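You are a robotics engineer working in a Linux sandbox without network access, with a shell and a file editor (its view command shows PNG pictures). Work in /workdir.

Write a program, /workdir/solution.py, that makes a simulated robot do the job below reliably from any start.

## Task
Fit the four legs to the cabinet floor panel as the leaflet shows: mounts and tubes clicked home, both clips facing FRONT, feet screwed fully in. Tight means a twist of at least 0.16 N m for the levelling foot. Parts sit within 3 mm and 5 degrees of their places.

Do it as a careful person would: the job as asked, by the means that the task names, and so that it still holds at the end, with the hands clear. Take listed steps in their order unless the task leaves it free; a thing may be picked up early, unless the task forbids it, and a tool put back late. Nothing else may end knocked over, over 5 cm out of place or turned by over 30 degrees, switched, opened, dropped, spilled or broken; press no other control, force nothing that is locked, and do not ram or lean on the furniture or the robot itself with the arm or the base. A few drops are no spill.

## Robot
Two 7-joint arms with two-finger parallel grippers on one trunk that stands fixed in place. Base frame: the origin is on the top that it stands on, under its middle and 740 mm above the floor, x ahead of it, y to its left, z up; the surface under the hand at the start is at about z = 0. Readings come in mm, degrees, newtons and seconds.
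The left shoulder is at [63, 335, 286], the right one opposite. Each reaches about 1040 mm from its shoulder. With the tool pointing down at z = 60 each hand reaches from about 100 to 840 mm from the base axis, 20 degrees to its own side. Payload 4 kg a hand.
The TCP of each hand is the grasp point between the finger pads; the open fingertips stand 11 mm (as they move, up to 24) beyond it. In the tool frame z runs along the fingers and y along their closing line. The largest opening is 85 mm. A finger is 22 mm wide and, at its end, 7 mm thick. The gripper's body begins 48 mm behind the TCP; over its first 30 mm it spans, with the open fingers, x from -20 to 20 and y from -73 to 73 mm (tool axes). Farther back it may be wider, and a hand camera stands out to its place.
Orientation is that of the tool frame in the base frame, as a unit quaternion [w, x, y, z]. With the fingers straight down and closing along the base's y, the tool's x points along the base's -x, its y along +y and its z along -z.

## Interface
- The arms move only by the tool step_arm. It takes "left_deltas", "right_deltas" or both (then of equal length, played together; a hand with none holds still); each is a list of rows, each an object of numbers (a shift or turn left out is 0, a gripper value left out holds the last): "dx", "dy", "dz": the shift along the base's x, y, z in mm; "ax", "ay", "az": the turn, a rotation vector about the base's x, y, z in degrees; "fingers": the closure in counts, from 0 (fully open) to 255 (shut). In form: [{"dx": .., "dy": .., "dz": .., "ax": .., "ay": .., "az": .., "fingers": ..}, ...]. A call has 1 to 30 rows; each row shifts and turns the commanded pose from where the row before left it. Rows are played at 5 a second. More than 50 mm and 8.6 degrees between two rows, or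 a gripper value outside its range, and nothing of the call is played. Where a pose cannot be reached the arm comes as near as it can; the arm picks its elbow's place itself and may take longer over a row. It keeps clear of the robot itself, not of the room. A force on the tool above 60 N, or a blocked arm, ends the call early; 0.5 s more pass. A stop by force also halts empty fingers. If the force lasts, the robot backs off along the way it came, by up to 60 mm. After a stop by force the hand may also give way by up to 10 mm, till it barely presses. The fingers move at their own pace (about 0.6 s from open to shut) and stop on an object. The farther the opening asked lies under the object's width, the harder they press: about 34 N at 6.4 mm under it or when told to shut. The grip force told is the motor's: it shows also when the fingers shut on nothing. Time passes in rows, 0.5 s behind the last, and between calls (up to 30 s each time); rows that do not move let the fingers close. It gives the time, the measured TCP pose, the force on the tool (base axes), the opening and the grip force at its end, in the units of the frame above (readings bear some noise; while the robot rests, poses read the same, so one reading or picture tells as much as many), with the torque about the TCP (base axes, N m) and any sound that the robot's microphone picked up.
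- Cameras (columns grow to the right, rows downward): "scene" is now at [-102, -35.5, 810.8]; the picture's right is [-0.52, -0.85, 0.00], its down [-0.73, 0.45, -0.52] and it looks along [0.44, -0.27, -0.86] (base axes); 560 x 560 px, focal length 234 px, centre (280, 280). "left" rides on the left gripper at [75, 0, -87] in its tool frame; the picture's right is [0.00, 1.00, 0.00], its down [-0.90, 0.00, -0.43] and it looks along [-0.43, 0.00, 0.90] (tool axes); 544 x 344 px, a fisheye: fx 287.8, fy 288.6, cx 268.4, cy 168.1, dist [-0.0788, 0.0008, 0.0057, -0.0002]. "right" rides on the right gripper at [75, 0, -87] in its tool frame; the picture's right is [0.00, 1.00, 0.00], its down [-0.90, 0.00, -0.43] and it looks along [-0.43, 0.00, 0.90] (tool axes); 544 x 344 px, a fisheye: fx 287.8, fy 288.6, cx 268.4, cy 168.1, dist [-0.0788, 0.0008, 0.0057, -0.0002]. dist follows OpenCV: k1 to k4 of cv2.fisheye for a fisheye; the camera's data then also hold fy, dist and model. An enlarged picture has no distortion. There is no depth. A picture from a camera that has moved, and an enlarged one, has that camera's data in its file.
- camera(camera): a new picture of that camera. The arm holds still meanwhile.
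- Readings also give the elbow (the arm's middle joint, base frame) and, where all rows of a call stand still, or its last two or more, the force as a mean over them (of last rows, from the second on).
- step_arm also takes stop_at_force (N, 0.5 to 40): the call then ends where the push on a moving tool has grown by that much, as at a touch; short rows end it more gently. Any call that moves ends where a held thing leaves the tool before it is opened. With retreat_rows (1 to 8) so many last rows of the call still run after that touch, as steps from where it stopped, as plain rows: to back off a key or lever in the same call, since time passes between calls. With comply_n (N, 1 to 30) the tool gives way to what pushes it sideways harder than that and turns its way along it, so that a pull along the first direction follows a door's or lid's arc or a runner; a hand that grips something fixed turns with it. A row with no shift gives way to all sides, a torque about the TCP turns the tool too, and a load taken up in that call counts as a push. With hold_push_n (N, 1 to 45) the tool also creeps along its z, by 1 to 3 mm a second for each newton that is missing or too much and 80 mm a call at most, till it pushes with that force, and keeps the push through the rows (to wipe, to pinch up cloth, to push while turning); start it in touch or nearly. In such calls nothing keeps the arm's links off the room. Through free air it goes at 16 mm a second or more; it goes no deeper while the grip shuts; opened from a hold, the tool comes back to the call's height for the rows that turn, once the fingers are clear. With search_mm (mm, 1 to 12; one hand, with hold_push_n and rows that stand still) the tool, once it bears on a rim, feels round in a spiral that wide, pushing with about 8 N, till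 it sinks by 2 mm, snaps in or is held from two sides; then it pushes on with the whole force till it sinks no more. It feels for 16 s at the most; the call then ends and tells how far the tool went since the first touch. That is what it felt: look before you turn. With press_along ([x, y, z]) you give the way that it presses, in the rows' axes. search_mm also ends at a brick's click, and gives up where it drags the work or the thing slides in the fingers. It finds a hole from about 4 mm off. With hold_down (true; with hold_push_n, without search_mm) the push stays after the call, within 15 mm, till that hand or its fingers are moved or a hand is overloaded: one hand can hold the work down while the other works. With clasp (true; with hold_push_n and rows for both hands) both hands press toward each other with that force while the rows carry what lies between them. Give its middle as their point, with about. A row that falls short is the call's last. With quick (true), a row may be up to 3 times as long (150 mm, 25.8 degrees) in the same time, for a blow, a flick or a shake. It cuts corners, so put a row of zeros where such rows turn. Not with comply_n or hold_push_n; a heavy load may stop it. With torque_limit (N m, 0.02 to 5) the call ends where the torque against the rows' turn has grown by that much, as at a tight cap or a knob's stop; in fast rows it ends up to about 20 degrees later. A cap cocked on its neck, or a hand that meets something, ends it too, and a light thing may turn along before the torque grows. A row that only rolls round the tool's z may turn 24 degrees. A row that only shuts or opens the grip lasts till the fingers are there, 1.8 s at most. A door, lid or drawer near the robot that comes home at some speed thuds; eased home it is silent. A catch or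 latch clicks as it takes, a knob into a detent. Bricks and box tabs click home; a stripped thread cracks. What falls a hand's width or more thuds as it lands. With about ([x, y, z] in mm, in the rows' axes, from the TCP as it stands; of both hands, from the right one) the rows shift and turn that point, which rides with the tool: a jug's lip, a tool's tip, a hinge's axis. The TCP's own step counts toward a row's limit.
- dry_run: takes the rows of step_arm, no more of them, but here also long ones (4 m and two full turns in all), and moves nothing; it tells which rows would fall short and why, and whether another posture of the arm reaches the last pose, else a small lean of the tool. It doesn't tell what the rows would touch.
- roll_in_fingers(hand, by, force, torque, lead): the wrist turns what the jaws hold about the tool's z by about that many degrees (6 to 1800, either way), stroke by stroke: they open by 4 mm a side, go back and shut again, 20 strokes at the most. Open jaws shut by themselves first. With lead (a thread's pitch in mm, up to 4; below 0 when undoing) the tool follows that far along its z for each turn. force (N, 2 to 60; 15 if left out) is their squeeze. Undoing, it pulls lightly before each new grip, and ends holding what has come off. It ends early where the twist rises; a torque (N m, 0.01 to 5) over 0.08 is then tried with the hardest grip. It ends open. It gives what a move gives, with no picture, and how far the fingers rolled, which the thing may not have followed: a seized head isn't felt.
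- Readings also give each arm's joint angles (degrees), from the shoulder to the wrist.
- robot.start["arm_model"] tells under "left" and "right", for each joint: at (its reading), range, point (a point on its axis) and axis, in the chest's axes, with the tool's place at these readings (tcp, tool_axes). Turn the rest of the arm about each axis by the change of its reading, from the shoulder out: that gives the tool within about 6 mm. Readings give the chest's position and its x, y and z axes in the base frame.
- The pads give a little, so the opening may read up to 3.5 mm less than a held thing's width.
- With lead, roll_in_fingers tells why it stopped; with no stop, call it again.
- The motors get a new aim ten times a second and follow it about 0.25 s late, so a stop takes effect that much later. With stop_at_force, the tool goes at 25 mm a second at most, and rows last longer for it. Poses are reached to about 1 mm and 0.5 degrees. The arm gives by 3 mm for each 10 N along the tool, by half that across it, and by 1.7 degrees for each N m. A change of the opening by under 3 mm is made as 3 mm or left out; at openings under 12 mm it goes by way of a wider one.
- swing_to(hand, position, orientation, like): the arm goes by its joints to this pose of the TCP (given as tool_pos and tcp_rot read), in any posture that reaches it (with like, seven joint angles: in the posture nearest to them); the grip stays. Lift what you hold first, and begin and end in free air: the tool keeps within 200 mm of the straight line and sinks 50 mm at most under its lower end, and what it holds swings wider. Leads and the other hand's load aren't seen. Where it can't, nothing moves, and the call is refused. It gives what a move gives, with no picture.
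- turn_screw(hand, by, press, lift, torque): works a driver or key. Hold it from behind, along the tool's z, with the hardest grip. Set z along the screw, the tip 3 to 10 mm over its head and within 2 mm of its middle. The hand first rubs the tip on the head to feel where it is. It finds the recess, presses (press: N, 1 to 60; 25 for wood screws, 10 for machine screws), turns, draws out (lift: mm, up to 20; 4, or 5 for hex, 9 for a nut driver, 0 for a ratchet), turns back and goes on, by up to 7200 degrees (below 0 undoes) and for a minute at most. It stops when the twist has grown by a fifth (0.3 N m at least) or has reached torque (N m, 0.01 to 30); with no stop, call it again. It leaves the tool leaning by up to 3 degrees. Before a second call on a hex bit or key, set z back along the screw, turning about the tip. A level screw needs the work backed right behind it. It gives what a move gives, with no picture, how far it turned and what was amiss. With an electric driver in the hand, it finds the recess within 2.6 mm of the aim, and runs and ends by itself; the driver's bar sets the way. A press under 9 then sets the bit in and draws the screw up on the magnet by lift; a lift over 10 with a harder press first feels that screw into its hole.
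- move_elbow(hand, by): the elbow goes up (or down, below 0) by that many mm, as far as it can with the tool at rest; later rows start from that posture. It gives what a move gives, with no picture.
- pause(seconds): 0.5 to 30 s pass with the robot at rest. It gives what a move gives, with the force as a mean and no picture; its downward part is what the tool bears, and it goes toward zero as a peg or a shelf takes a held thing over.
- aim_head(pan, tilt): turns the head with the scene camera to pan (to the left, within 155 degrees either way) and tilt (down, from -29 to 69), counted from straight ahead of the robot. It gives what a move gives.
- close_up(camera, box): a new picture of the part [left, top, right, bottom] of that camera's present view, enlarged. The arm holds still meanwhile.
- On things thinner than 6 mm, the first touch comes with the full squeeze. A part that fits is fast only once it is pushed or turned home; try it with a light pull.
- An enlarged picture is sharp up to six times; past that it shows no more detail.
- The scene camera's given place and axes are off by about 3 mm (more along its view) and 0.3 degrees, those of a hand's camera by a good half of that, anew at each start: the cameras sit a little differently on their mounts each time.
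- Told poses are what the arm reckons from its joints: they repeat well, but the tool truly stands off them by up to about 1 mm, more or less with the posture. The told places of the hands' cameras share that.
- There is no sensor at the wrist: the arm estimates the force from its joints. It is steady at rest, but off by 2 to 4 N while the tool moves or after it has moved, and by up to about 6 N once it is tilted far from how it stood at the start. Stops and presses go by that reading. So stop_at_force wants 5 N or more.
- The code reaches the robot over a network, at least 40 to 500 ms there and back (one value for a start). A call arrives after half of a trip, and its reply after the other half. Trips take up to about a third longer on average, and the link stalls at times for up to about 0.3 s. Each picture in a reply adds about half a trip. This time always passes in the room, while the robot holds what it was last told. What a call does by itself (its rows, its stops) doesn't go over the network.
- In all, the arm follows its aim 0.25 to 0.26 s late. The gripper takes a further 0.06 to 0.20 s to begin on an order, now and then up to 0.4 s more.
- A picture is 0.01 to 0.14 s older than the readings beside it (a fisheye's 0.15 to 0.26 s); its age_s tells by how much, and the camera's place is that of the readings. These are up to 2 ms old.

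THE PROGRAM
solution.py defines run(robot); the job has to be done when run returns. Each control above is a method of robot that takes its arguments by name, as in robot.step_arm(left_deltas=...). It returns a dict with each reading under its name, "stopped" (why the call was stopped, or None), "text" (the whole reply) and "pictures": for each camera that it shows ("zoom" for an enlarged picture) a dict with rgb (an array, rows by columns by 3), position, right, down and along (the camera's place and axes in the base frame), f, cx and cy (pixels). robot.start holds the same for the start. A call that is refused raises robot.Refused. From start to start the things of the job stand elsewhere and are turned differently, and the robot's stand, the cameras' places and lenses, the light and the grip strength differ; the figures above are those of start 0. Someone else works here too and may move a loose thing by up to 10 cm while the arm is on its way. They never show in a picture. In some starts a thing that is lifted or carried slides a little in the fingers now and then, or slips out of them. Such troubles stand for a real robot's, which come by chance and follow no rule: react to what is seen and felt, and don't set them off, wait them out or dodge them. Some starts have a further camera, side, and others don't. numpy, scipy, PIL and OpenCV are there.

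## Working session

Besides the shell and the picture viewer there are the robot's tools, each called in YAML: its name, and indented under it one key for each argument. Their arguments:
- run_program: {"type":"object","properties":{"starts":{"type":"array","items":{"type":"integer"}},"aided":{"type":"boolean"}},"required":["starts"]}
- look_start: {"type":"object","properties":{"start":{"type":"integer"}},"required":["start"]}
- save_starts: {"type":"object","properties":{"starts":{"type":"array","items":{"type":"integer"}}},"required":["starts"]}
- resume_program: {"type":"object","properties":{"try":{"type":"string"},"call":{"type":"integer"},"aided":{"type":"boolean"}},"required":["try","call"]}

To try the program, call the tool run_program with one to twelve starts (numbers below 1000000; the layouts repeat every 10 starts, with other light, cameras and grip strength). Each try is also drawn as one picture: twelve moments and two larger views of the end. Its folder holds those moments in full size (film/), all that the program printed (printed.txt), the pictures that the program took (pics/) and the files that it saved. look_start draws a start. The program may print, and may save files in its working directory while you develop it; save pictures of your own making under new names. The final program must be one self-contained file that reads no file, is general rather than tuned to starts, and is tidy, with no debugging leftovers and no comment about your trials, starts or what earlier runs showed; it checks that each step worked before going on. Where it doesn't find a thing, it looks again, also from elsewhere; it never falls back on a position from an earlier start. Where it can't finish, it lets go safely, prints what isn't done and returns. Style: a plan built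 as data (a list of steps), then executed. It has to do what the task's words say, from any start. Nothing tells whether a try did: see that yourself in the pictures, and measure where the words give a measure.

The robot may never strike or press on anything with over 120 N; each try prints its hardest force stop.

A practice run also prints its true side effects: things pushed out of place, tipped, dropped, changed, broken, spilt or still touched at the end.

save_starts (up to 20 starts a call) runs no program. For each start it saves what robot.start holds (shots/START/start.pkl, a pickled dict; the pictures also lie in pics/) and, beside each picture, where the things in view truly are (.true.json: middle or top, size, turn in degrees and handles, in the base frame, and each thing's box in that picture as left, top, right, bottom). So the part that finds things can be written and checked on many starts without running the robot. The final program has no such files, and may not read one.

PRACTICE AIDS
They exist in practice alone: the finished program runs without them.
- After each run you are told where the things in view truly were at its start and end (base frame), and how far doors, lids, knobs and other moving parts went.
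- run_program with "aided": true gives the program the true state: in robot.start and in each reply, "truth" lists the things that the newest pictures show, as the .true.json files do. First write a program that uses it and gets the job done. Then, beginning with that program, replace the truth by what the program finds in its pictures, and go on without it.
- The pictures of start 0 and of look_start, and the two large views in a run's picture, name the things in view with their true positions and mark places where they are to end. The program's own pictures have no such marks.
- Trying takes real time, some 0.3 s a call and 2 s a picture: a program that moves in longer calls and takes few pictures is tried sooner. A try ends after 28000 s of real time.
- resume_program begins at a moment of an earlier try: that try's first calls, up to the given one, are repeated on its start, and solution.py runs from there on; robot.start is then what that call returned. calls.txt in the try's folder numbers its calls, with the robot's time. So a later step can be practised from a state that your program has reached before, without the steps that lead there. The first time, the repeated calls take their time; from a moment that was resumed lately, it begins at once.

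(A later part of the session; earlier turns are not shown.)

```bash
cd /workdir/dev; sed -n 280,450p src/f_job.py; cat src/e_world.py
```

```text
        costs = barring(cost(arm, poses @ grasp, grip.opening, self.world.obstacles(part), -1.5))
        if np.isinf(costs).all():
            raise Trouble(f"there is no place for the {part.kind.name}")
        return poses.reshape(-1, 4, 4)[np.argmin(costs + np.minimum(prospects, 1000)[:, None])]

    # ------------------------------------------------------------ picking and setting down

    def pick(self, kind, site):
        """Takes a part in the grip that fits it; a part that lies ill for that is turned over."""
        if not self.world.lying(kind):
            self.look_round(kind, site.pose[:3, 3])
        if not self.world.lying(kind):
            raise Trouble(f"no {kind.name} was found")
        part, (awkward, arm, grasp) = self.choose(self.world.lying(kind), site)
        part.tries += 1
        if awkward >= BARRED:
            self.turn_over(part, site)
            raise Trouble(f"the {kind.name} could not be gripped for fitting as it lay")
        self.take(part, arm, kind.grip, grasp)
        self.sight_load(first=True)

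    def turn_over(self, part, site):
        """Takes a part in any way that it can be taken and lays it down so that it suits better."""
        places, prospects, onward = self.regrasps(part.kind, site, part)
        things, best = self.world.things(part.middle, 250), (np.inf,)
        for (arm, wide), rest in onward.items():
            for grip, tightness in ((wide, 0), (wide.narrow(), 6)):
                grasps = grip.choices(ALL_TILTS)[2]
                costs = barring(cost(arm, part.pose @ grasps, grip.opening, self.world.fixtures(), -1)) + tightness + rest
                for index in np.flatnonzero(costs < best[0]):
                    gap = passing(part.pose @ grasps[index], hand_balls(grip.opening), things) + 1
                    best = min(best, (costs[index] + barring(crowding(gap)), arm, grip, grasps[index]), key=FIRST)
        if len(best) > 1:
            place = self.resting_place(part, *best[1:], places, prospects)
            self.take(part, *best[1:])
            self.lay_down(place)
        elif self.world.lying(part.kind) == [part]:
            self.drag(part)

    def touch(self, name, spot, opening, obstacles, shift=(0, 0, 0)):
        """Sets the fingertips down on a thing, such that they can go on by a shift; tells whether they met it."""
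        yaws, tilts = (values.ravel() for values in np.meshgrid(np.arange(0, 360, 15), TILTS))
        poses = tool(spot, yaws, tilts) @ frame(np.outer(np.sign(tilts), (-10, 0, 0)) - tip_reach(opening) * UP)
        ways = frame(np.linspace(5 * UP, 5 * UP + shift, 5)) @ poses[:, None]
        arm, index = self.cheapest(f"the {name} cannot be reached", lambda arm: (
            cost(arm, ways, opening, obstacles).max(1) + abs(tilts) / 4))
        self.travel(raised(poses[index], 20), opening)
        return bool(arm.move(raised(poses[index], -14), mm=2, stop_at_force=6))

    def drag(self, part):
        """Slides a part that the fingers cannot get round to where they can, with their tips on its top."""
        shape, grip, obstacles = part.kind.shape, part.kind.grip, self.world.obstacles(part)
        heights = apply(part.pose, shape.corners)[:, 2]
        walls = [wall[:6] + [900, 0] for wall in obstacles if wall[6] > heights.min() + 5]
        core = apply(part.pose, shape.corners - np.clip(shape.corners - shape.middle, -5, 5))
        core = np.c_[core[:, :2], np.tile((45, 0), (len(core), 1))]
        shifts = apply(frame(yaw=np.arange(0, 360, 3)), np.outer(np.arange(0, 300, 20), (1, 0, 0)))
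        gaps = np.array([clearance(frame(way), core, walls) for way in shifts])
        shifts = np.unique(shifts[np.minimum.accumulate(gaps, 1) > 0], axis=0)
        grasps = part.pose @ grip.choices(ALL_TILTS)[2]
        grasps, balls = grasps[np.argsort(lean_of(grasps @ FINGERS_DOWN))[:40]], hand_balls(grip.opening)
        rooms = np.array([clearance(shifted(grasps, shift), balls, obstacles).max() for shift in shifts])
        if not np.any(rooms > 0):
            raise Trouble(f"the {part.kind.name} cannot be reached")
        shift = shifts[np.argmax(np.minimum(rooms, 4) - apart(frame(part.middle + shifts), self.world.panel) / 100)]
        if self.touch(part.kind.name, np.r_[part.middle[:2], heights.max()], 0, obstacles, shift):
            self.arm.move(shifted(self.arm.pose, shift), mm=5, hold_push_n=6, press_along=DOWN)
        self.arm.move(raised(self.arm.pose, ABOVE), mm=10)
        self.world.loose.remove(part)
        self.find_again(part.kind, part.middle + shift, part.tries)

    def take(self, part, arm, grip, grasp):
        """Looks at a part once more, grips it and lifts it."""
        kind, upright = part.kind, lean_of(part.pose) < 10
        self.use(arm)
        self.travel(raised(part.pose @ grasp, ABOVE), grip.opening)
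        alike = kind is TUBE and upright or kind is FOOT and abs(part.pose[2, 2]) > 0.98
        spread = [2, 2, 5 if kind is FOOT and upright else 1, 0.01, 0.01, 0.01 if alike else 6]
        pose = self.sight(kind.standing if upright else kind.fallen, part.pose, spread, 14, 0.45 if upright else 0.35)
        if pose is None:
            self.world.loose.remove(part)
            self.look_round(kind, part.middle)
            raise Trouble(f"the {kind.name} was not where it had been seen")
        part.pose = pose
        goal = pose @ grasp
        arm.move(raised(goal, ABOVE - 10), rest=0)
        stop = arm.move(goal, mm=5, stop_at_force=12)
        if not stop:
            arm.settle(goal, 0.8)
            arm.grip(0)
        self.world.loose.remove(part)
        self.held, self.hold, arm.load = part, grip, (kind.shape, inverse(arm.pose) @ pose)
        if stop or abs(arm.width - grip.width + 0.7) > 3:
            self.let_go(ABOVE)
            self.find_again(kind, part.middle, part.tries)
            raise Trouble(f"the fingers missed the {kind.name}")
        arm.move(raised(arm.pose, 40), mm=8)
        self.check_hold()

    def find_again(self, kind, place, tries=0):
        if self.inspect(kind, place):
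            self.world.loose[-1].tries = tries
        else:
            self.look_round(kind, place)

    def lay_down(self, pose):
        """Sets the held part down at a pose and sees how it has come to lie."""
        arm, kind = self.arm, self.held.kind
        goal = pose @ inverse(arm.load[1])
        self.travel(raised(goal, 40))
        arm.move(raised(goal, 8), mm=8, stop_at_force=8)
        arm.move(raised(goal, -4), mm=1.5, stop_at_force=6)
        self.let_go(ABOVE)
        self.find_again(kind, Part(kind, pose).middle)

    def set_aside(self, site):
        """Lays the held part on the panel, so that it can be gripped anew."""
        places, prospects, _ = self.regrasps(self.held.kind, site)
        self.lay_down(self.resting_place(self.held, self.arm, self.hold, inverse(self.arm.load[1]), places, prospects))

    def let_go(self, height):
        """Opens the fingers and rises."""
        arm = self.arm
        self.held, arm.load = None, None
        arm.grip(self.hold.opening)
        arm.move(raised(arm.pose, height), mm=20)

    def recover(self, kind, place):
        """Looks for a part that fell at a place: on the leg there, if it can stay on one, then all round."""
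        homes = [Part(kind, site.home(kind)) for site in self.world.sites.values() if kind not in site.kinds]
        if not any(self.inspect(kind, home.middle, home.pose[2, 3] - 12) for home in homes
                   if kind in (CLIP, FOOT) and apart(home.pose, frame(place)) < 25):
            self.look_round(kind, place)

    def check_hold(self):
        """Notices a part that has left the fingers, and looks for it."""
        arm = self.arm
        if self.held:
            if arm.width < self.hold.width - 8 or arm.reading("finger_force") < 5:
                kind, self.held, arm.load = self.held.kind, None, None
                place = arm.pose[:3, 3]
                arm.move(raised(arm.pose, 30), mm=15)
                self.recover(kind, place)
                raise Trouble(f"the {kind.name} slipped out of the fingers")

    def sight_load(self, first=False):
        """Measures how the part sits in the fingers."""
        arm, kind = self.arm, self.held.kind
        guess = arm.pose @ arm.load[1]
        points = apply(guess, kind.shape.table[::4, :3])
        axes = arm.pose.copy()
        axes[:3, 3] = apply(guess, kind.grip.centre)
        spread, score = [2, 0.7, 2, 0.5, 3, 0.01 if kind is FOOT else 5], 0.0
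        for slides in ((0,), range(0, 36, 5)):
            if score < 0.55:
                view = arm.look(np.vstack([points + 6 * UP, points - (12 + slides[-1]) * UP]), load=False)
                turns = np.arange(-45, 45, 7.5) if kind is TUBE and (first or len(slides) > 1) else (0,)
                guesses = [raised(guess, -slide) @ frame(yaw=turn) for slide in slides for turn in turns]
                pose, score, _ = refit([view], kind.shape, guesses, spread, axes)
        if score < 0.4:
            raise Trouble(f"the {kind.name} in the fingers could not be made out")
        arm.load = (kind.shape, inverse(arm.pose) @ pose)

    # ------------------------------------------------------------ fitting

    def placement(self, site):
        """The turn of the held part on its site that suits the arm best, or None."""
        arm, kind = self.arm, self.held.kind
        poses, costs = self.place_costs(arm, kind, site, inverse(arm.load[1])[None])
        costs = costs[:, 0] + abs(arm.polar(poses[:, 0])[:, 3] - arm.polar(arm.pose)[3]) / 120
        return kind.turns[np.argmin(costs)] if costs.min() < BARRED else None

# ---------------------------------------------------------------- what is where

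LYING = 28.0  # about the height of a lying part's middle
LEVEL = [3, 3, 0.01, 0.01, 0.01, 8]  # spread of a fit that may only shift and turn on the table


class Part:
    """`strayed`: it fell, was moved or was set aside, and may be in the way."""

    def __init__(self, kind, pose, strayed=False):
        self.kind, self.pose, self.strayed, self.tries = kind, pose, strayed, 0

    @property
    def middle(self):
        return apply(self.pose, self.kind.shape.middle)

    def obstacle(self, margin=0.0):
        corners = apply(self.pose, self.kind.shape.corners)
        if lean_of(self.pose) < 10:
            half_x, half_y, rounding, bottom = self.kind.footprint
            return block(self.pose, half_x, half_y, corners[:, 2].max(), rounding + margin, self.pose[2, 3] + bottom)
        radius = np.linalg.norm((corners - self.middle)[:, :2], axis=1).max()
        return block(frame(self.middle), 0, 0, corners[:, 2].max(), radius + margin)


class Site:
    """The place of one leg, the parts that sit there, how far its foot has been turned and whether it is tight."""

    def __init__(self, pose, front):
        self.pose, self.kinds, self.turned, self.tight, self.presses = pose, [], 0.0, False, 0
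        self.needs = (MOUNT, TUBE, CLIP, FOOT) if front else (MOUNT, TUBE, FOOT)

    def home(self, kind):
        sunk = np.clip(self.turned / THREAD_TURN, 0, 1) * THREAD_LENGTH if kind is FOOT else 0.0
        return self.pose @ frame((kind.seat - sunk) * UP, kind.yaw)

    def parts(self):
        return [Part(kind, self.home(kind)) for kind in self.kinds]

    def target(self):
        """The shape that the next part goes into or over, and its pose."""
        for kind in (TUBE, MOUNT):
            if kind in self.kinds:
                return kind.standing, self.home(kind)
        return HOLE_PAIR, self.pose


class World:
    """The panel, the leaflet and the parts, as far as they have been seen."""

    def __init__(self, shoulders):
        self.panel, self.leaflet, self.sites, self.loose, self.holders = None, None, {}, [], []
        self.clutter, self.outskirts = np.zeros((0, 3)), []
        self.robot = [block(frame(shoulder), 0, 0, 340, 50) for shoulder in shoulders]
        self.robot += [block(frame(), 0, 0, 900, 40), block(frame(), 80, 50, 45)]
        self.columns = [rod(shoulder * [1, 1, 0], shoulder, 50) for shoulder in shoulders]

    def set_panel(self, pose):
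        self.panel = pose
        self.sites = {name: Site(pose @ frame((x, y, 0)), x < 0) for name, (x, y) in SITES.items()}

    def parts(self, but=None):
        """All known parts but one loose part or those of one site."""
        seated = [part for site in self.sites.values() if site is not but for part in site.parts()]
        return seated + [part for part in self.loose if part is not but]

    def lying(self, kind):
        return [part for part in self.loose if part.kind is kind]

    @property
    def latches(self):
        """How many of the seated parts should be latched."""
        return sum(kind.push > 0 for site in self.sites.values() for kind in site.kinds)

    def missing(self, kind):
        return kind.count - sum(part.kind is kind for part in self.parts())

    def things(self, place, within):
        """The shapes and poses of the arms' columns, of the leaflet and of the parts near a place."""
        found = [(part.kind.shape, part.pose) for part in self.parts() if apart(part.pose, frame(place)) < within]
        return found + self.columns + ([] if self.leaflet is None else [(LEAFLET, self.leaflet)])

    def fixtures(self):
        """The robot, the holders and the panel with its fences; and room for a leaflet that wasn't found."""
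        middle = self.panel @ frame((-5, 0, 0))
        found = [block(middle, 135, 150, PANEL_TOP), block(middle, 154, 118, 12), block(middle, 98, 168, 12)]
        if self.leaflet is None:
            found.append(block(self.panel @ frame((285, 0, 0)), 105, 260, 270))
        return found + self.robot + self.holders

    def obstacles(self, but=None):
        steps = [block(self.leaflet @ frame((96 + k * 14, 0, 0)), 100 - k * 14, 214, 53 * (k + 1) + 3)
                 for k in range(0 if self.leaflet is None else 5)]
        return self.fixtures() + steps + [part.obstacle(0 if part in self.loose else 4) for part in self.parts(but)]

    def hazards(self):
        """What a travelling hand passes over: obstacles, parts that may have been moved, and clutter."""
        if self.panel is None:
            return self.robot + [block(frame(), 2000, 2000, 270)]
        unseen = 105 if self.missing(TUBE) > 0 else 45
        return self.obstacles() + [part.obstacle(100) for part in self.loose] + [block(frame(), 2000, 2000, unseen)]

    def explained(self, find, eye):
        """Whether a find stands where a known part does, or is only a known part's picture."""
        crown = find.middle + 0.9 * (find.kind.top - find.kind.shape.middle[2]) * find.pose[2, 2] * UP
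        for part in self.parts():
            back = inverse(part.pose)
            if np.linalg.norm((find.middle - part.middle)[:2]) < 32 or (
                    find.kind is not CLIP and part.kind.shape.hides(apply(back, eye), apply(back, [crown]), True)[0]):
                return True
        return False

    def take_in(self, view):
        """Adds the parts that a view shows as they are laid out."""
        if self.leaflet is not None:
            view.blockers.append((LEAFLET, self.leaflet))
        for kind in KINDS:
            for pose in scan(view, kind) if self.missing(kind) > 0 else ():
                if not self.explained(Part(kind, pose), view.eye):
                    pose, score, _ = fit([view], kind.far_shape, pose, LEVEL)
                    if score > kind.floors[1]:
                        self.loose.append(Part(kind, pose))

    def note_surroundings(self, views):
        """Notes what else lies on the bench, and takes all that is well off the job's things to be tall."""
        for view in views:
            view.blockers += self.things(view.eye, 2000)
            ground = Ground(view, MOUNT, np.r_[self.panel[:2, 3], LYING], 700)
            self.clutter = np.vstack([self.clutter, ground.points[::2, ::2][ground.signs[::2, ::2] > 0]])
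        places = np.array([part.middle for part in self.loose] + [self.panel[:3, 3]])
        (_, right, _), (far, left, _) = places.min(0) - 1200, places.max(0) + 1200
        self.outskirts = [block(frame((x, y, 0)), 1000, 1000, top)
                          for x, y, top in ((0, left, 270), (0, right, 270), (far, 0, 400), (-1070, 0, 400))]

    def remoteness(self, place, near):
        """How far a find is from where a part was lost; more if something has lain there from the first."""
        if clearance(frame(place), np.zeros((1, 4)), self.robot + self.outskirts) <= 0:
            return np.inf
        return np.linalg.norm(place - near) + 170 * (np.sum(np.linalg.norm(self.clutter - place, axis=1) < 20) > 8)

    def infer_holders(self):
        """Mounts sit in a board; tubes stand in a row along a block, their spigots square to it."""
        self.holders = [block(part.pose, 57, 36, 19) for part in self.lying(MOUNT)]
        tubes = self.lying(TUBE)
        gaps = np.array([(a.pose[:2, 3] - b.pose[:2, 3]) @ [1, 1j] for a in tubes for b in tubes if a is not b])
        gaps = gaps[abs(wrap(abs(gaps), 80)) < 8]
        for part in tubes if len(gaps) else ():
            part.pose = frame(part.pose[:3, 3], np.angle(np.sum(gaps ** 2), deg=True) / 2)
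            away = np.sign(part.pose[:3, 1] @ (part.pose - self.panel)[:3, 3])
            self.holders.append(block(part.pose @ frame((0, 39 * away, 0)), 40, 64, 30))
```

```bash
cd /workdir/dev; cat src/b_models.py; cat x_log.py; cat sq.sh; cat ed.py
```

```text
# ---------------------------------------------------------------- shapes of the things

GREY, WARM, BLUE = range(3)  # picture channels: brightness, wood against grey, white against wood

# The panel's frame lies on its top, amid the holes, with FRONT toward -x.
PANEL_TOP = 19.0
SITES = {"back left": (80, 95), "back right": (80, -95), "front left": (-80, 95), "front right": (-80, -95)}
HOLES = np.array([(x, y + side) for x, y in SITES.values() for side in (-32, 32)], float)
LETTERING = np.array([(x, y, 0) for x in range(-128, -111) for y in range(-42, 43)], float)


class Shape:
    """A thing as the camera knows it: convex solids, which hide, and edges, which show.

    An edge counts where it lies on the outline of the whole; a mark counts wherever its face is
    seen. `sign` tells whether the outer side is the brighter one (0: either).
    """

    def __init__(self, middle=0.0, least=40, channel=WARM, sign=1, spacing=2.0):
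        self.middle, self.least = middle * UP, least
        self.channel, self.sign, self.spacing = channel, sign, spacing
        self.solids, self.hulls, self.cones, self.table = [], [], [], np.zeros((0, 16))

    @property
    def corners(self):
        return np.vstack(self.hulls)

    def line(self, start, end, face, side, mark=False, channel=None, sign=None, weight=1.0):
        start, along = np.asarray(start, float), np.subtract(end, start)
        count = max(1, round(np.linalg.norm(along) / self.spacing))
        rest = np.r_[unit(along), face, side, mark, self.channel if channel is None else channel,
                     self.sign if sign is None else sign, weight]
        points = start + np.outer((np.arange(count) + 0.5) / count, along)
        self.table = np.vstack([self.table, np.c_[points, np.tile(rest, (count, 1))]])

    def rim(self, outline, z, up=1, **kind):
        """Edges round a level face; the outer side lies to the right of the outline's run."""
        for a, b in zip(outline[:-1], outline[1:]):
            side = unit(np.array([b[1] - a[1], a[0] - b[0], 0.0]))
            self.line(np.r_[a, z], np.r_[b, z], up * UP, side, **kind)

    def solid(self, outline, z0, z1, inset=0.3):
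        run = np.diff(outline, axis=0)
        sides = unit(np.c_[run[:, 1], -run[:, 0], np.zeros(len(run))])
        planes = np.c_[sides, np.sum(sides[:, :2] * outline[:-1], 1)]
        planes = np.vstack([planes, [0, 0, 1, z1], [0, 0, -1, -z0]])
        self.solids.append(planes - [0, 0, 0, inset])
        self.hulls.append(np.vstack([np.c_[outline, np.full(len(outline), z)] for z in (z0, z1)]))
        return sides

    def prism(self, outline, z0, z1, weight=1.0):
        sides = self.solid(outline, z0, z1)
        self.rim(outline, z0, -1, weight=weight)
        self.rim(outline, z1, weight=weight)
        if len(sides) == 4:
            for corner, before, after in zip(outline, np.roll(sides, 1, 0), sides):
                self.line(np.r_[corner, z0], np.r_[corner, z1], before, after, weight=weight)

    def cylinder(self, radius, z0, z1, centre=(0, 0), weight=1.0, top=True):
        self.solid(arc(radius, centre, pieces=20), z0, z1, 0.2)
        self.cones.append((centre, radius, z0, z1, weight))
        self.rim(arc(radius, centre), z0, -1, weight=weight)
        if top:
            self.rim(arc(radius, centre), z1, weight=weight)

    def hides(self, eye, points, beyond=False):
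        """Which lines of sight run through a solid, ahead of their points or (beyond) anywhere."""
        hidden = np.zeros(len(points), bool)
        for planes in self.solids:
            rate = (points - eye) @ planes[:, :3].T
            reach = (planes[:, 3] - planes[:, :3] @ eye) / np.where(abs(rate) < 1e-9, 1e-9, rate)
            enter = np.where(rate < -1e-9, reach, 0).max(1)
            leave = np.where(rate > -1e-9, reach, np.where(beyond, 9.0, 1.0)[..., None]).min(1)
            hidden |= enter < leave
        return hidden

    def gap(self, points):
        """How far each point lies outside the solids, at least."""
        return np.min([np.max(points @ planes[:, :3].T - planes[:, 3], -1) for planes in self.solids], 0)

    def edges(self, eye):
        """Edge points seen from the eye: rows of point, tangent, outward, channel, sign, weight."""
        table = self.table
        sight = unit(eye - table[:, :3])
        face, side = np.sum(sight * table[:, 6:9], 1), np.sum(sight * table[:, 9:12], 1)
        mark = table[:, 12] > 0
        outward = table[:, 9:12] + table[:, 6:9] * ~mark[:, None]
        rows = np.c_[table[:, :6], outward, table[:, 13:], mark][np.where(mark, face > 0.15, face * side < 0)]
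        for centre, radius, z0, z1, weight in self.cones:
            off = eye[:2] - centre
            if np.hypot(*off) > 1.3 * radius:
                heights = np.arange(z0 + self.spacing / 2, z1, self.spacing)
                for way in (-1, 1):
                    turn = np.arctan2(off[1], off[0]) + way * np.arccos(radius / np.hypot(*off))
                    out = np.array([np.cos(turn), np.sin(turn), 0])
                    points = np.r_[centre, 0] + radius * out + np.outer(heights, UP)
                    rest = np.r_[UP, out, self.channel, self.sign, weight, 0]
                    rows = np.vstack([rows, np.c_[points, np.tile(rest, (len(points), 1))]])
        return rows[~self.hides(eye, rows[:, :3], rows[:, 12] == 0), :12]


def mount_shape():
    """Origin under the middle of the plate, x along the plate."""
    shape = Shape(12, 100)
    shape.prism(rectangle(-41.8, 41.8, -23.8, 23.8, 9), 0, 4.3)
    shape.cylinder(20.9, 4, 28.5, top=False)
    shape.rim(arc(20.5), 28.5, mark=True, channel=GREY, sign=0, weight=0.5)
    shape.rim(rectangle(-12.55, 12.55, -12.55, 12.55), 28.5, mark=True, channel=GREY, sign=1)
    for x in (-32, 32):
        shape.cylinder(4.8, -11, 0, (x, 0), top=False)
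        shape.rim(arc(4.1, (x, 0)), 5.7, mark=True, channel=GREY, sign=-1)
    return shape


def tube_shape(spigot=True, body=1.0, shoulder=False):
    """Origin under the spigot, x square to one of its sides; `body` weighs the outline."""
    shape = Shape(60, 80)
    shape.cylinder(16.9, 19.5, 88.8, weight=body)
    shape.rim(arc(11.3), 88.7, mark=True, channel=GREY, sign=1)
    shape.rim(arc(12.3), 89.8, mark=True, channel=GREY, sign=0)
    shape.rim(arc(16), 89.8, mark=True, channel=GREY, sign=0)
    if spigot:
        outline = rectangle(-11.9, 11.9, -11.9, 11.9, 1.5)
        shape.solid(outline, 0.5, 20)
        for start, end in zip(outline[5:-1:6], outline[6::6]):
            shape.line(np.r_[start, 0.5], np.r_[end, 0.5], -UP, np.r_[unit(start + end), 0], weight=4.0)
        for corner in rectangle(-10.4, 10.4, -10.4, 10.4)[:4]:
            shape.cones.append((corner, 1.5, 0.5, 20, 2.0))
    for start, end in zip(arc(16.9), arc(16.9)[1:]) if shoulder else ():
        shape.line(np.r_[start, 19.5], np.r_[end, 19.5], np.r_[unit(start + end), 0], -UP, True, GREY, 0, 3.0)
    return shape


def clip_shape(near=True):
    """Origin under the middle of the ring, the plate toward -x; from afar it is just white."""
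    shape = Shape(16, 70, BLUE, 0 if near else -1)
    for start in range(30, 330, 30):
        first, last = max(start - 2, 30), min(start + 32, 330)
        piece = np.vstack([arc(21, (0, 0), first, last, 2), arc(17.4, (0, 0), last, first, 1)])
        shape.solid(np.vstack([piece, piece[:1]]), 1.8, 17.4)
    shape.solid(rectangle(-24.5, -19, -8, 8), 1.8, 17.4)
    shape.prism(rectangle(-27.7, -24.6, -20.8, 20.8), 0.2, 27.7)
    ring = np.vstack([arc(21, (0, 0), 203, 330), arc(17.2, (0, 0), 330, 30), arc(21, (0, 0), 30, 157)])
    shape.rim(ring, 17.4, mark=True)
    shape.rim(ring, 1.8, -1, mark=not near)
    for way in (-1, 1) if near else ():
        out = np.array([np.cos(np.radians(30)), way * np.sin(np.radians(30)), 0])
        for radius, side in ((21, out), (17.2, -out)):
            shape.line(radius * out + 1.8 * UP, radius * out + 17.4 * UP, way * np.cross(out, UP), side)
        for x, face in ((-24, 1), (-28.2, -1)):
            dot = np.c_[np.full(11, x), arc(1.9, (13.8 * way, 20.4), pieces=10)]
            for start, end in zip(dot[:-1], dot[1:]):
                shape.line(start, end, (face, 0, 0), unit(start + end - 2 * dot[:-1].mean(0)), True, GREY, 1, 3.0)
    return shape


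def foot_shape(stem=1.0):
    """Origin under the stem; `stem` weighs its outline."""
    shape = Shape(38, 60)
    for radius, z0, z1 in ((8.75, 0, 4), (10.8, 3.8, 22), (15.8, 22, 32)):
        shape.cylinder(radius, z0, z1, weight=stem, top=False)
    shape.cylinder(25.3, 32.5, 43, weight=0.3)
    shape.rim(arc(18), 45, mark=True, channel=GREY, sign=-1, weight=2.0)
    return shape


def holes_shape(centres):
    shape = Shape(0, 10 * len(centres), GREY)
    for centre in centres:
        shape.rim(arc(5.2, centre), 0, mark=True)
    return shape


def leaflet_shape():
    """The leaflet's face; origin in the middle of its lower edge, x toward its back."""
    shape = Shape(0, 80, BLUE, -1, 8.0)
    corners = np.array([[0, -210, 0], [140, -210, 265], [140, 210, 265], [0, 210, 0.0]])
    face = unit(np.array([-265.0, 0, 140]))
    for start, end in zip(corners, np.roll(corners, -1, 0)):
        shape.line(start, end, face, unit(np.cross(end - start, face)), mark=True)
    shape.solid(rectangle(0, 193, -210, 210), 0, 265)
    shape.solids[0] = np.vstack([shape.solids[0], np.r_[face, -0.3]])
    return shape


def finger_shape(width, margin=0.5):
    """The gripper at an opening, in the tool's frame."""
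    shape = Shape()
    for y0, y1, x, z0, z1 in ((0, 8, 11.5, -18, tip_reach(width) + 0.5), (5, 16, 9, -12, 14),
                              (3, 32, 19, -60, -10), (-width, 0, 30, -100, -48)):
        shape.solid(rectangle(-x, x, width / 2 + y0, width / 2 + y1), z0, z1, -margin)
        shape.solid(rectangle(-x, x, -width / 2 - y1, -width / 2 - y0), z0, z1, -margin)
    return shape


def tip_reach(width):
    """How far the fingertips stand beyond the TCP."""
    return np.sqrt(57.15 ** 2 - (width / 2 - 5.2) ** 2) - 32.3


class Grip:
    """A way to pinch a part, given in the part's frame.

    centre: the middle of the pinch; depth: how far under it the fingertips may reach;
    width, opening: the fingers on the part and round it; jaws: the ways that the hand may face.
    """

    def __init__(self, centre, depth, width, opening, jaws=range(0, 360, 15)):
        self.centre, self.depth, self.width, self.opening = np.array(centre, float), depth, width, opening
        self.jaws = np.array(jaws)

    def narrow(self):
        """The same with little room between fingers and part, for tight places."""
        return Grip(self.centre, self.depth, self.width, self.width + 10, self.jaws)

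    def grasp(self, jaw, tilt):
        """The tool's pose in the part's frame."""
        lean = np.radians(np.minimum(np.abs(tilt), 40))
        overlap = np.clip((self.depth - 11 * np.sin(lean)) / np.cos(lean), 6.5, np.where(np.abs(tilt) > 40, 8, 20))
        return tool(self.centre, jaw, tilt) @ frame(np.multiply.outer(overlap - tip_reach(self.width), UP))

    def choices(self, tilts):
        """All jaws with each of the tilts: the jaws, the tilts and the grasps."""
        jaws, tilts = (values.ravel() for values in np.meshgrid(self.jaws, tilts))
        return jaws, tilts, self.grasp(jaws, tilts)


class Kind:
    """A sort of part.

    far_shape, standing, fallen: its looks from afar, from over its place, and when it may lie in any way;
    stands: heights at which it is laid out; step: the turn between the yaws that a search tries;
    lies: pitch and roll of each way that it can rest; floors: least scores of a scan and of a fit;
    footprint: half sizes, rounding and underside; turns: those about z that leave it as it was;
    grips: the first fits it, all may turn it over; seat: its origin over the panel's top;
    entry: how far it slides in; push: the force that clicks it home; yaw: its turn on the panel.
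    """

    def __init__(self, name, count, shape, **traits):
        self.name, self.count = name, count
        self.shape = self.far_shape = self.standing = self.fallen = shape
        self.top, self.push, self.yaw, self.step, self.paleness = shape.corners[:, 2].max(), 0, 0.0, 360, 0.21
        self.__dict__.update(traits)
        self.grip = self.grips[0]

    def laid(self, turns):
        """The turns as poses that touch the level z = 0, with the part's middle over the origin."""
        places = -apply(turns, self.shape.middle)
        places[:, 2] = -apply(turns, self.shape.corners)[..., 2].min(1)
        return frame(places) @ turns

    def tumbles(self, step=10):
        """For each way in which it can lie on a level face, its poses at all yaws."""
        return [self.laid(frame(yaw=np.arange(0, 360, step), pitch=pitch, roll=roll)) for pitch, roll in self.lies]

    def turnings(self):
        """Poses in all ways, some 20 degrees apart, as it may lean on something."""
        tips = np.degrees(np.arccos(np.linspace(-0.99, 0.99, 100)))
        spins = frame(yaw=np.arange(0, 360 / len(self.turns), 22.5))
        return self.laid((frame(yaw=137.5 * np.arange(100), pitch=tips)[:, None] @ spins).reshape(-1, 4, 4))

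    def unlike(self, pose, other):
        """The least turn that makes the part at one pose look as at another."""
        return np.linalg.norm(difference(pose @ frame(yaw=np.array(self.turns)), other)[:, 3:], axis=1).min()

    def blindness(self, jaw, tilt):
        """How badly the hand's camera sees the part's turn, or how ill the part sits, in a grasp."""
        jaw = np.radians(jaw)
        if self is TUBE:
            return np.maximum(-tilt, 0) / 2 + abs(np.cos(2 * jaw))
        return {MOUNT: abs(np.cos(jaw)), CLIP: 8 * abs(np.sin(jaw)), FOOT: np.maximum(tilt - 38, 0) / 2}[self]


MOUNT = Kind("mount", 4, mount_shape(), stands=(19,), step=7.5, floors=(0.68, 0.72),
             lies=((0, 0), (0, 30), (0, 97), (131, 0), (180, 0)), footprint=(33, 15, 9, -11), turns=(0, 180),
             grips=[Grip((0, 0, 19), 12, 41.5, 62), Grip((0, 0, 2), 0, 47.6, 68, (0, 180))],
             seat=0, entry=11, push=42, yaw=90.0)
TUBE = Kind("tube", 4, tube_shape(), far_shape=tube_shape(False), standing=tube_shape(False, 0.3),
            fallen=tube_shape(shoulder=True), stands=(10,), floors=(0.66, 0.42),
            lies=((0, 0), (90, 0), (180, 0)), footprint=(0, 0, 17, 0), turns=(0, 90, 180, 270),
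            grips=[Grip((0, 0, 68), 16.5, 34, 56), Grip((0, 0, 42), 0, 34, 56)], seat=9, entry=20, push=30)
CLIP = Kind("clip", 2, clip_shape(), far_shape=clip_shape(False), stands=(0,), step=12, floors=(0.58, 0.55),
            lies=((0, 0), (-90, 0), (90, 0), (166, 0), (0, 90), (0, -90), (0, 35), (0, -35)),
            footprint=(12, 6, 16, 0), turns=(0,), seat=29, entry=70, yaw=0.7, paleness=0.12,
            grips=[Grip((0, 0, 15), 9, 42, 54, (0, 15, -15, 180, 165, -165)),
                   Grip((-4.7, 0, 10), 0, 46, 62, (90, 270))])
FOOT = Kind("foot", 4, foot_shape(), far_shape=foot_shape(0.25), standing=foot_shape(0.25),
            stands=(0, 8), floors=(0.78, 0.8), lies=((0, 0), (65, 0), (80, 0), (180, 0)), footprint=(0, 0, 26, 30),
            turns=range(0, 360, 15), grips=[Grip((0, 0, 38), 7.5, 51.5, 68), Grip((0, 0, 9), 0, 21, 45)],
            seat=89, entry=10)
KINDS = (MOUNT, FOOT, CLIP, TUBE)
SIDE_GRIP = Grip((0, 0, 59), 0, 34, 56)  # on a tube, between clip and foot
HOLE_PAIR, LEAFLET = holes_shape([(0, -32), (0, 32)]), leaflet_shape()
THREAD_PITCH, THREAD_LENGTH = 4.0, 12.0
THREAD_TURN = THREAD_LENGTH / THREAD_PITCH * 360



import time as _t, traceback as _tb, pickle as _pk
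np.set_printoptions(suppress=True,precision=1,linewidth=220)
_F=open('log.txt','a'); _J=[None]
def _show(T): return np.r_[T[:3,3],angles(T)]
def _log(*a):
    _F.write('%6.1f '%_J[0].link.readings['clock']+' '.join(str(x) for x in a)+'\n'); _F.flush()
def _truth(p,r=70):
    return ' '.join('%s(%d,%d,%d)%d/%d'%(t['name'][-4:],*t['centre'],t['yaw'],t['tilt']) for t in _J[0].link.readings.get('truth',[]) if 'centre' in t and np.hypot(t['centre'][0]-p[0],t['centre'][1]-p[1])<r and t['name'][-4:] in('ount','tube','clip','foot'))
_init=Job.__init__
def _i(self,robot): _init(self,robot); _J[0]=self; self.link.n=0; self.link.sounds=[]
Job.__init__=_i
_call=Link.call
def _c(self,control,**kw):
    r=_call(self,control,**kw); self.n+=1
    a=_J[0].arm; o={k[:9]:(round(v,2) if isinstance(v,float) else v) for k,v in kw.items() if not k.endswith('deltas') and k not in('press_along','position','orientation','like')}
    heard=[l for l in r['text'].splitlines() if l.startswith('heard')]
    self.sounds+=[h[7:] for h in heard]
    if control not in('close_up','camera'):
        rows=kw.get(a.name+'_deltas',[])
        _log('  #%d'%self.n,control[:4],a.name[0],len(rows),o or '',_show(a.pose@FINGERS_DOWN),'F',np.array(a.reading('ft_force')),'T',[round(x,2) for x in a.reading('torque')],'w',a.reading('width'),int(a.reading('finger_force')),'J',*[int(x) for x in a.reading('joint angles')],(r['stopped'] or '')[:70],'OOR' if 'out of reach' in r['text'] else '',*heard,_truth(a.pose[:3,3],45))
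    return r
Link.call=_c
_LF=[]
_fit=refit
def refit(views,shape,*a,**k):
    r=_fit(views,shape,*a,**k); _LF.append((views[0],shape,r)); return r
def _pack(v): return dict(pose=v.pose,picture={a:b for a,b in v.picture.items() if a!='rgb'},jpg=cv2.imencode('.png',v.picture['rgb'])[1],blockers=[(([k.name for k in KINDS if k.shape is s]+['finger'])[0],p) for s,p in v.blockers if s is not LEAFLET and len(s.solids)>1],leaflet=_J[0].world.leaflet)
_locate=locate
def locate(views,kind,place,floor):
    t=_t.time(); r=_locate(views,kind,place,floor); j=_J[0]
    _pk.dump(dict(views=[_pack(v) for v in views],kind=kind.name,place=place,floor=floor,fit=r,truth=j.link.readings.get('truth')),open('l%03d.pkl'%j.link.n,'wb'))
    _log('locate',kind.name,place,'->',Part(kind,r[0]).middle,'lean %.0f score %.2f %.0fs'%(lean_of(r[0]),r[1],_t.time()-t),_truth(place,50)); return r
_ginit=Ground.__init__; _blobs=Ground.blobs
def _gi(self,view,kind,centre,half): _ginit(self,view,kind,centre,half); self.args=view,kind,centre,half
def _b(self):
    r=_blobs(self); j=_J[0]; view,kind,centre,half=self.args
    _pk.dump(dict(views=[_pack(view)],kind=kind.name,place=centre,half=half,leaflet=j.world.leaflet,truth=j.link.readings.get('truth')),open('f%03d_%d.pkl'%(j.link.n,_t.time()*10%1000),'wb'))
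    _log('blobs',kind.name,*['%d,%d/%.0f'%(*p[:2],j.world.remoteness(p,centre)) for p in sorted(r,key=lambda p:j.world.remoteness(p,centre))[:5]]); return r
Ground.__init__=_gi; Ground.blobs=_b
def _keep(tag):
    if not _LF: return ''
    v,s,(p,sc,n)=max(_LF,key=lambda x:x[2][1]); k=_J[0].link.n
    im=(255*(v.picture['rgb']/255.)**0.7).astype(np.uint8)[:,:,::-1].copy()
    rows,px,_=v.edges(s,p)
    for r,q in zip(rows,px): cv2.circle(im,(int(q[0]*16),int(q[1]*16)),18,[(0,255,0),(0,0,255),(255,128,0)][int(r[9])],-1,cv2.LINE_AA,4)
    cv2.imwrite('o%03d_%s.jpg'%(k,tag),im)
    _pk.dump(dict(pose=v.pose,picture={a:b for a,b in v.picture.items() if a!='rgb'},jpg=cv2.imencode('.png',v.picture['rgb'])[1],tool=_J[0].arm.pose,width=_J[0].arm.width,fit=p,truth=_J[0].link.readings.get('truth'),score=sc,kind=[k.name+w for k in KINDS for w,x in(('',k.shape),('_standing',k.standing)) if x is s][:1],load=_J[0].arm.load and _J[0].arm.load[1]),open('v%03d_%s.pkl'%(k,tag),'wb'))
    return 'score %.2f n %d'%(sc,n)
def _wrap(cls,name,after=None,keep=False):
    f=getattr(cls,name)
    def g(self,*a,**k):
        _LF.clear(); job=_J[0]
        if not after: _log(name.upper(),*[getattr(x,'name',x if isinstance(x,str) else '') for x in a])
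        try: r=f(self,*a,**k)
        except Trouble as e:
            _log(name,'TROUBLE',e,_keep(name) if keep else ''); raise
        if after: _log(name,after(job,r,*a),_keep(name) if keep else '')
        return r
    setattr(cls,name,g); return f,g
_wrap(Job,'sight',lambda j,r,s,g,*a:'None' if r is None else '%s d %s'%(_show(r),difference(g,r)),True)
_wrap(Job,'sight_load',lambda j,r,*a:'%s contact %s'%(j.held.kind.name,np.r_[apply(FINGERS_DOWN@j.arm.load[1],j.held.kind.grip.centre),angles(inverse(FINGERS_DOWN@j.arm.load[1]))]),True)
_wrap(Job,'calibrate',lambda j,r,*a:j.arm.mounting[:3,3])
_wrap(Job,'choose',lambda j,r,*a:'%s %s grasp %s cost %.1f'%(r[1][1].name,_show(r[0].pose),angles(r[1][2]@FINGERS_DOWN),r[1][0]))
_wrap(Job,'run_in',lambda j,r,s,*a:'%s turned %.0f'%(r,s.turned)); _wrap(Job,'tighten',lambda j,r,s,*a:'%s turned %.0f'%(s.tight,s.turned)); _wrap(Job,'idle_twist',lambda j,r,*a:'%.2f'%r); _wrap(Job,'press_home')
_wrap(World,'take_in',lambda j,r,*a:' '.join('%s%d'%(k.name[0],k.count-j.world.missing(k)) for k in KINDS))
_wrap(Job,'face_clip',lambda j,r,s:'yaw %.1f'%wrap(yaw_of(_LF[-1][2][0])-yaw_of(s.pose)),True)
for _n in('look_round','turn_over','set_aside','lay_down'): _wrap(Job,_n)
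def _step(title,f):
    def g(job,*a):
        _log('=====',title,'call',job.link.n); f(job,*a)
        if f is Job.survey: _log(' '.join('%s(%d,%d,%d)'%(p.kind.name[0],*p.pose[:3,3]) for p in job.world.loose))
    return g
PLAN=[(t,_step(t,f),a) for t,f,a in PLAN]
_run=run
_said=[]
_print=print
def print(*a):
    t=' '.join(map(str,a))
    if t.startswith('Not done'): t=t[:50]
    if t not in _said: _said.append(t); _print(t)
def run(robot):
    t0=_t.time()
    try: _run(robot)
    except Exception: print(_tb.format_exc()[-700:])
    j=_J[0]; print('sim %.0f real %.0f calls %d'%(j.link.readings['clock'],_t.time()-t0,j.link.n),''.join(s[0] for s in j.link.sounds))
#!/bin/bash
sed "s/ \+/ /g; s/\[ /[/g; s/'//g; s/ step//; s/, press_along: \[0, 0, -1\]//; s/stopped in row \([0-9]*\)[^:]*: the force on the tool changed.*pose now l[a-z]*/STOP\1/; s/stopped in row \([0-9]*\)[^:]*: the torque grew[^(]*  */TSTOP\1 /; s/stop_at_force/saf/; s/sight_load/L/; s/ contact//; s/score/s/; s/^.*016_start//; s/log.txt.//" | cut -c1-${1:-170}
import re
def sub(f,a,b,n=1):
    p='/workdir/dev/src/'+f.replace('.py','')+'.py'; s=open(p).read(); assert s.count(a)>=1,(f,a); assert n==0 or s.count(a)==n,(f,a,s.count(a)); open(p,'w').write(s.replace(a,b))
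def cut(f,a,b,new):
    p='/workdir/dev/src/'+f.replace('.py','')+'.py'; s=open(p).read(); i=s.index(a); j=s.index(b,i) if b else len(s); open(p,'w').write(s[:i]+new+s[j:])
```

```bash
cd /workdir; ls runs | tail -12; for d in runs/060_start*; do echo $d; grep -E "tighten True|run_in False|pop" $d/log.txt | dev/sq.sh 200 | cut -c1-210; done
```

```text
058_start15
059_start15
060_start20
060_start21
060_start22
060_start23
060_start24
060_start25
060_start26
060_start27
060_start28
060_start29
runs/060_start20
 824.5 tighten True turned 1082 
1148.7 tighten True turned 1084 
1497.1 tighten True turned 1084 
1662.8 run_in False turned 648 
2070.1 tighten True turned 1083 
runs/060_start21
 845.2 tighten True turned 1072 
 975.1 run_in False turned 148 
1792.7 tighten True turned 1068 
2169.0 tighten True turned 1083 
2515.8 tighten True turned 1083 
runs/060_start22
 586.5 #265 r 8 {hold_push: 8, torque_li: 0.4} [456.8 16.8 160. -24.4 0. 0.1] F [-2. -1.1 9.1] T [0.12, 0.05, -0.07] w 51.9 18 J 30 38 -17 81 12 61 -74 heard: pop tube(456,16,73)-89/0 foot(456,16,130)
 894.1 tighten True turned 1082 
1269.3 tighten True turned 1082 
1642.5 tighten True turned 1083 
1996.6 tighten True turned 1083 
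runs/060_start23
 738.8 tighten True turned 1072 
 772.2 #432 r 5 {hold_push: 12, search_mm: 2.5} [407.2 -324.1 161. -29.6 0.4 -1.6] F [1.3 1.6 1.6] T [-0.17, 0.4, 0.11] w 51.6 38 J 7 17 6 116 -1 47 -29 stopped in row 5 (right hand): it sank and bear
1073.4 tighten True turned 1084 
1434.7 tighten True turned 1084 
1617.3 run_in False turned 698 
1723.6 #953 l 5 {hold_push: 8, comply_n: 2} [246.8 -324.8 150.8 25.9 -0.1 -0.2] F [0.2 0.3 8.4] T [0.15, -0.22, -0.32] w 51.6 39 J 75 60 4 35 -3 83 -98 heard: pop clip(242,-325,62)-89/0 ount(246,-325,
1965.0 tighten True turned 1075 
runs/060_start24
 859.6 tighten True turned 1085 
1218.7 tighten True turned 1081 
1550.0 #781 l 1 [198.7 -284. 148.7 25.2 7.2 0.2] F [0.5 -0.8 0.6] T [-0.05, 0.22, -0.04] w 51.5 37 J 74 50 1 57 -9 71 -95 heard: pop clip(191,-285,62)-89/0 ount(196,-285,28)90/0 tube(196,-285,73)88/0 
1561.0 #783 l 30 {hold_push: 8, torque_li: np.float64(0.28)} [198.9 -284.1 148.4 21.5 7.1 -0.2] F [0.5 -0.8 7.6] T [0.11, 0.24, 0.08] w 51.5 37 J 74 50 0 57 -8 71 -92 heard: pop clip(191,-285,62)-89/0
1659.0 tighten True turned 1079 
2001.8 tighten True turned 1085 
runs/060_start25
 807.8 tighten True turned 1085 
1129.6 tighten True turned 1082 
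1450.5 tighten True turned 1084 
1507.5 run_in False turned 15 
1593.8 #837 l 30 {hold_push: 8, torque_li: np.float64(0.38)} [246.3 -224.9 158.4 11.9 -0. 0. ] F [0.3 1.1 8. ] T [-0.23, -0.25, 0.2] w 51.1 38 J 65 45 -11 67 8 68 -88 heard: pop clip(242,-225,62)-90/0
1759.3 #947 l 1 [245.3 -224.7 150.6 24.5 0.1 0. ] F [0.9 1.2 3.9] T [-0.4, 0.22, 0.0] w 52.0 18 J 73 44 3 68 -2 66 -94 heard: pop clip(241,-224,62)-90/0 tube(246,-224,73)0/0 foot(246,-224,122)6/0 ount
1905.3 tighten True turned 1072 
runs/060_start26
 702.7 run_in False turned 595 
 763.1 #341 r 30 {hold_push: 8, torque_li: np.float64(0.33)} [455.7 -84.2 152.6 13. 0. -0.1] F [-1.3 -1.4 7.4] T [0.27, -0.04, -0.04] w 51.7 36 J 23 31 -12 95 7 53 -25 heard: pop foot(456,-84,123)49/0
1175.2 tighten True turned 1085 
1546.4 tighten True turned 1069 
1885.0 tighten True turned 1069 
2237.8 tighten True turned 1082 
runs/060_start27
 864.9 tighten True turned 1083 
1185.0 tighten True turned 1084 
1530.6 tighten True turned 1081 
1864.5 tighten True turned 1085 
runs/060_start28
 784.0 tighten True turned 1085 
1101.7 tighten True turned 1086 
1480.7 tighten True turned 1084 
1536.1 #817 r 8 {hold_push: 8, torque_li: 0.4} [298. -274.5 158. -25. -0.4 -0.1] F [0.1 -3.9 9.9] T [-0.03, 0.06, -0.05] w 52.0 17 J 2 5 -11 133 2 40 -40 heard: pop clip(291,-274,62)-90/0 ount(296,-27
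1799.6 tighten True turned 1080 
runs/060_start29
 781.8 tighten True turned 1081 
1100.2 tighten True turned 1084 
1349.1 #750 r 30 {hold_push: 8, torque_li: np.float64(0.27)} [200.9 -384.7 147.8 -4.5 14.1 -0.6] F [-1.2 -1. 7.4] T [-0.25, 0.05, 0.23] w 51.5 39 J -10 5 5 139 3 49 8 heard: pop clip(191,-385,62)-91/0
1453.5 tighten True turned 1084 
1785.1 tighten True turned 1084 
```

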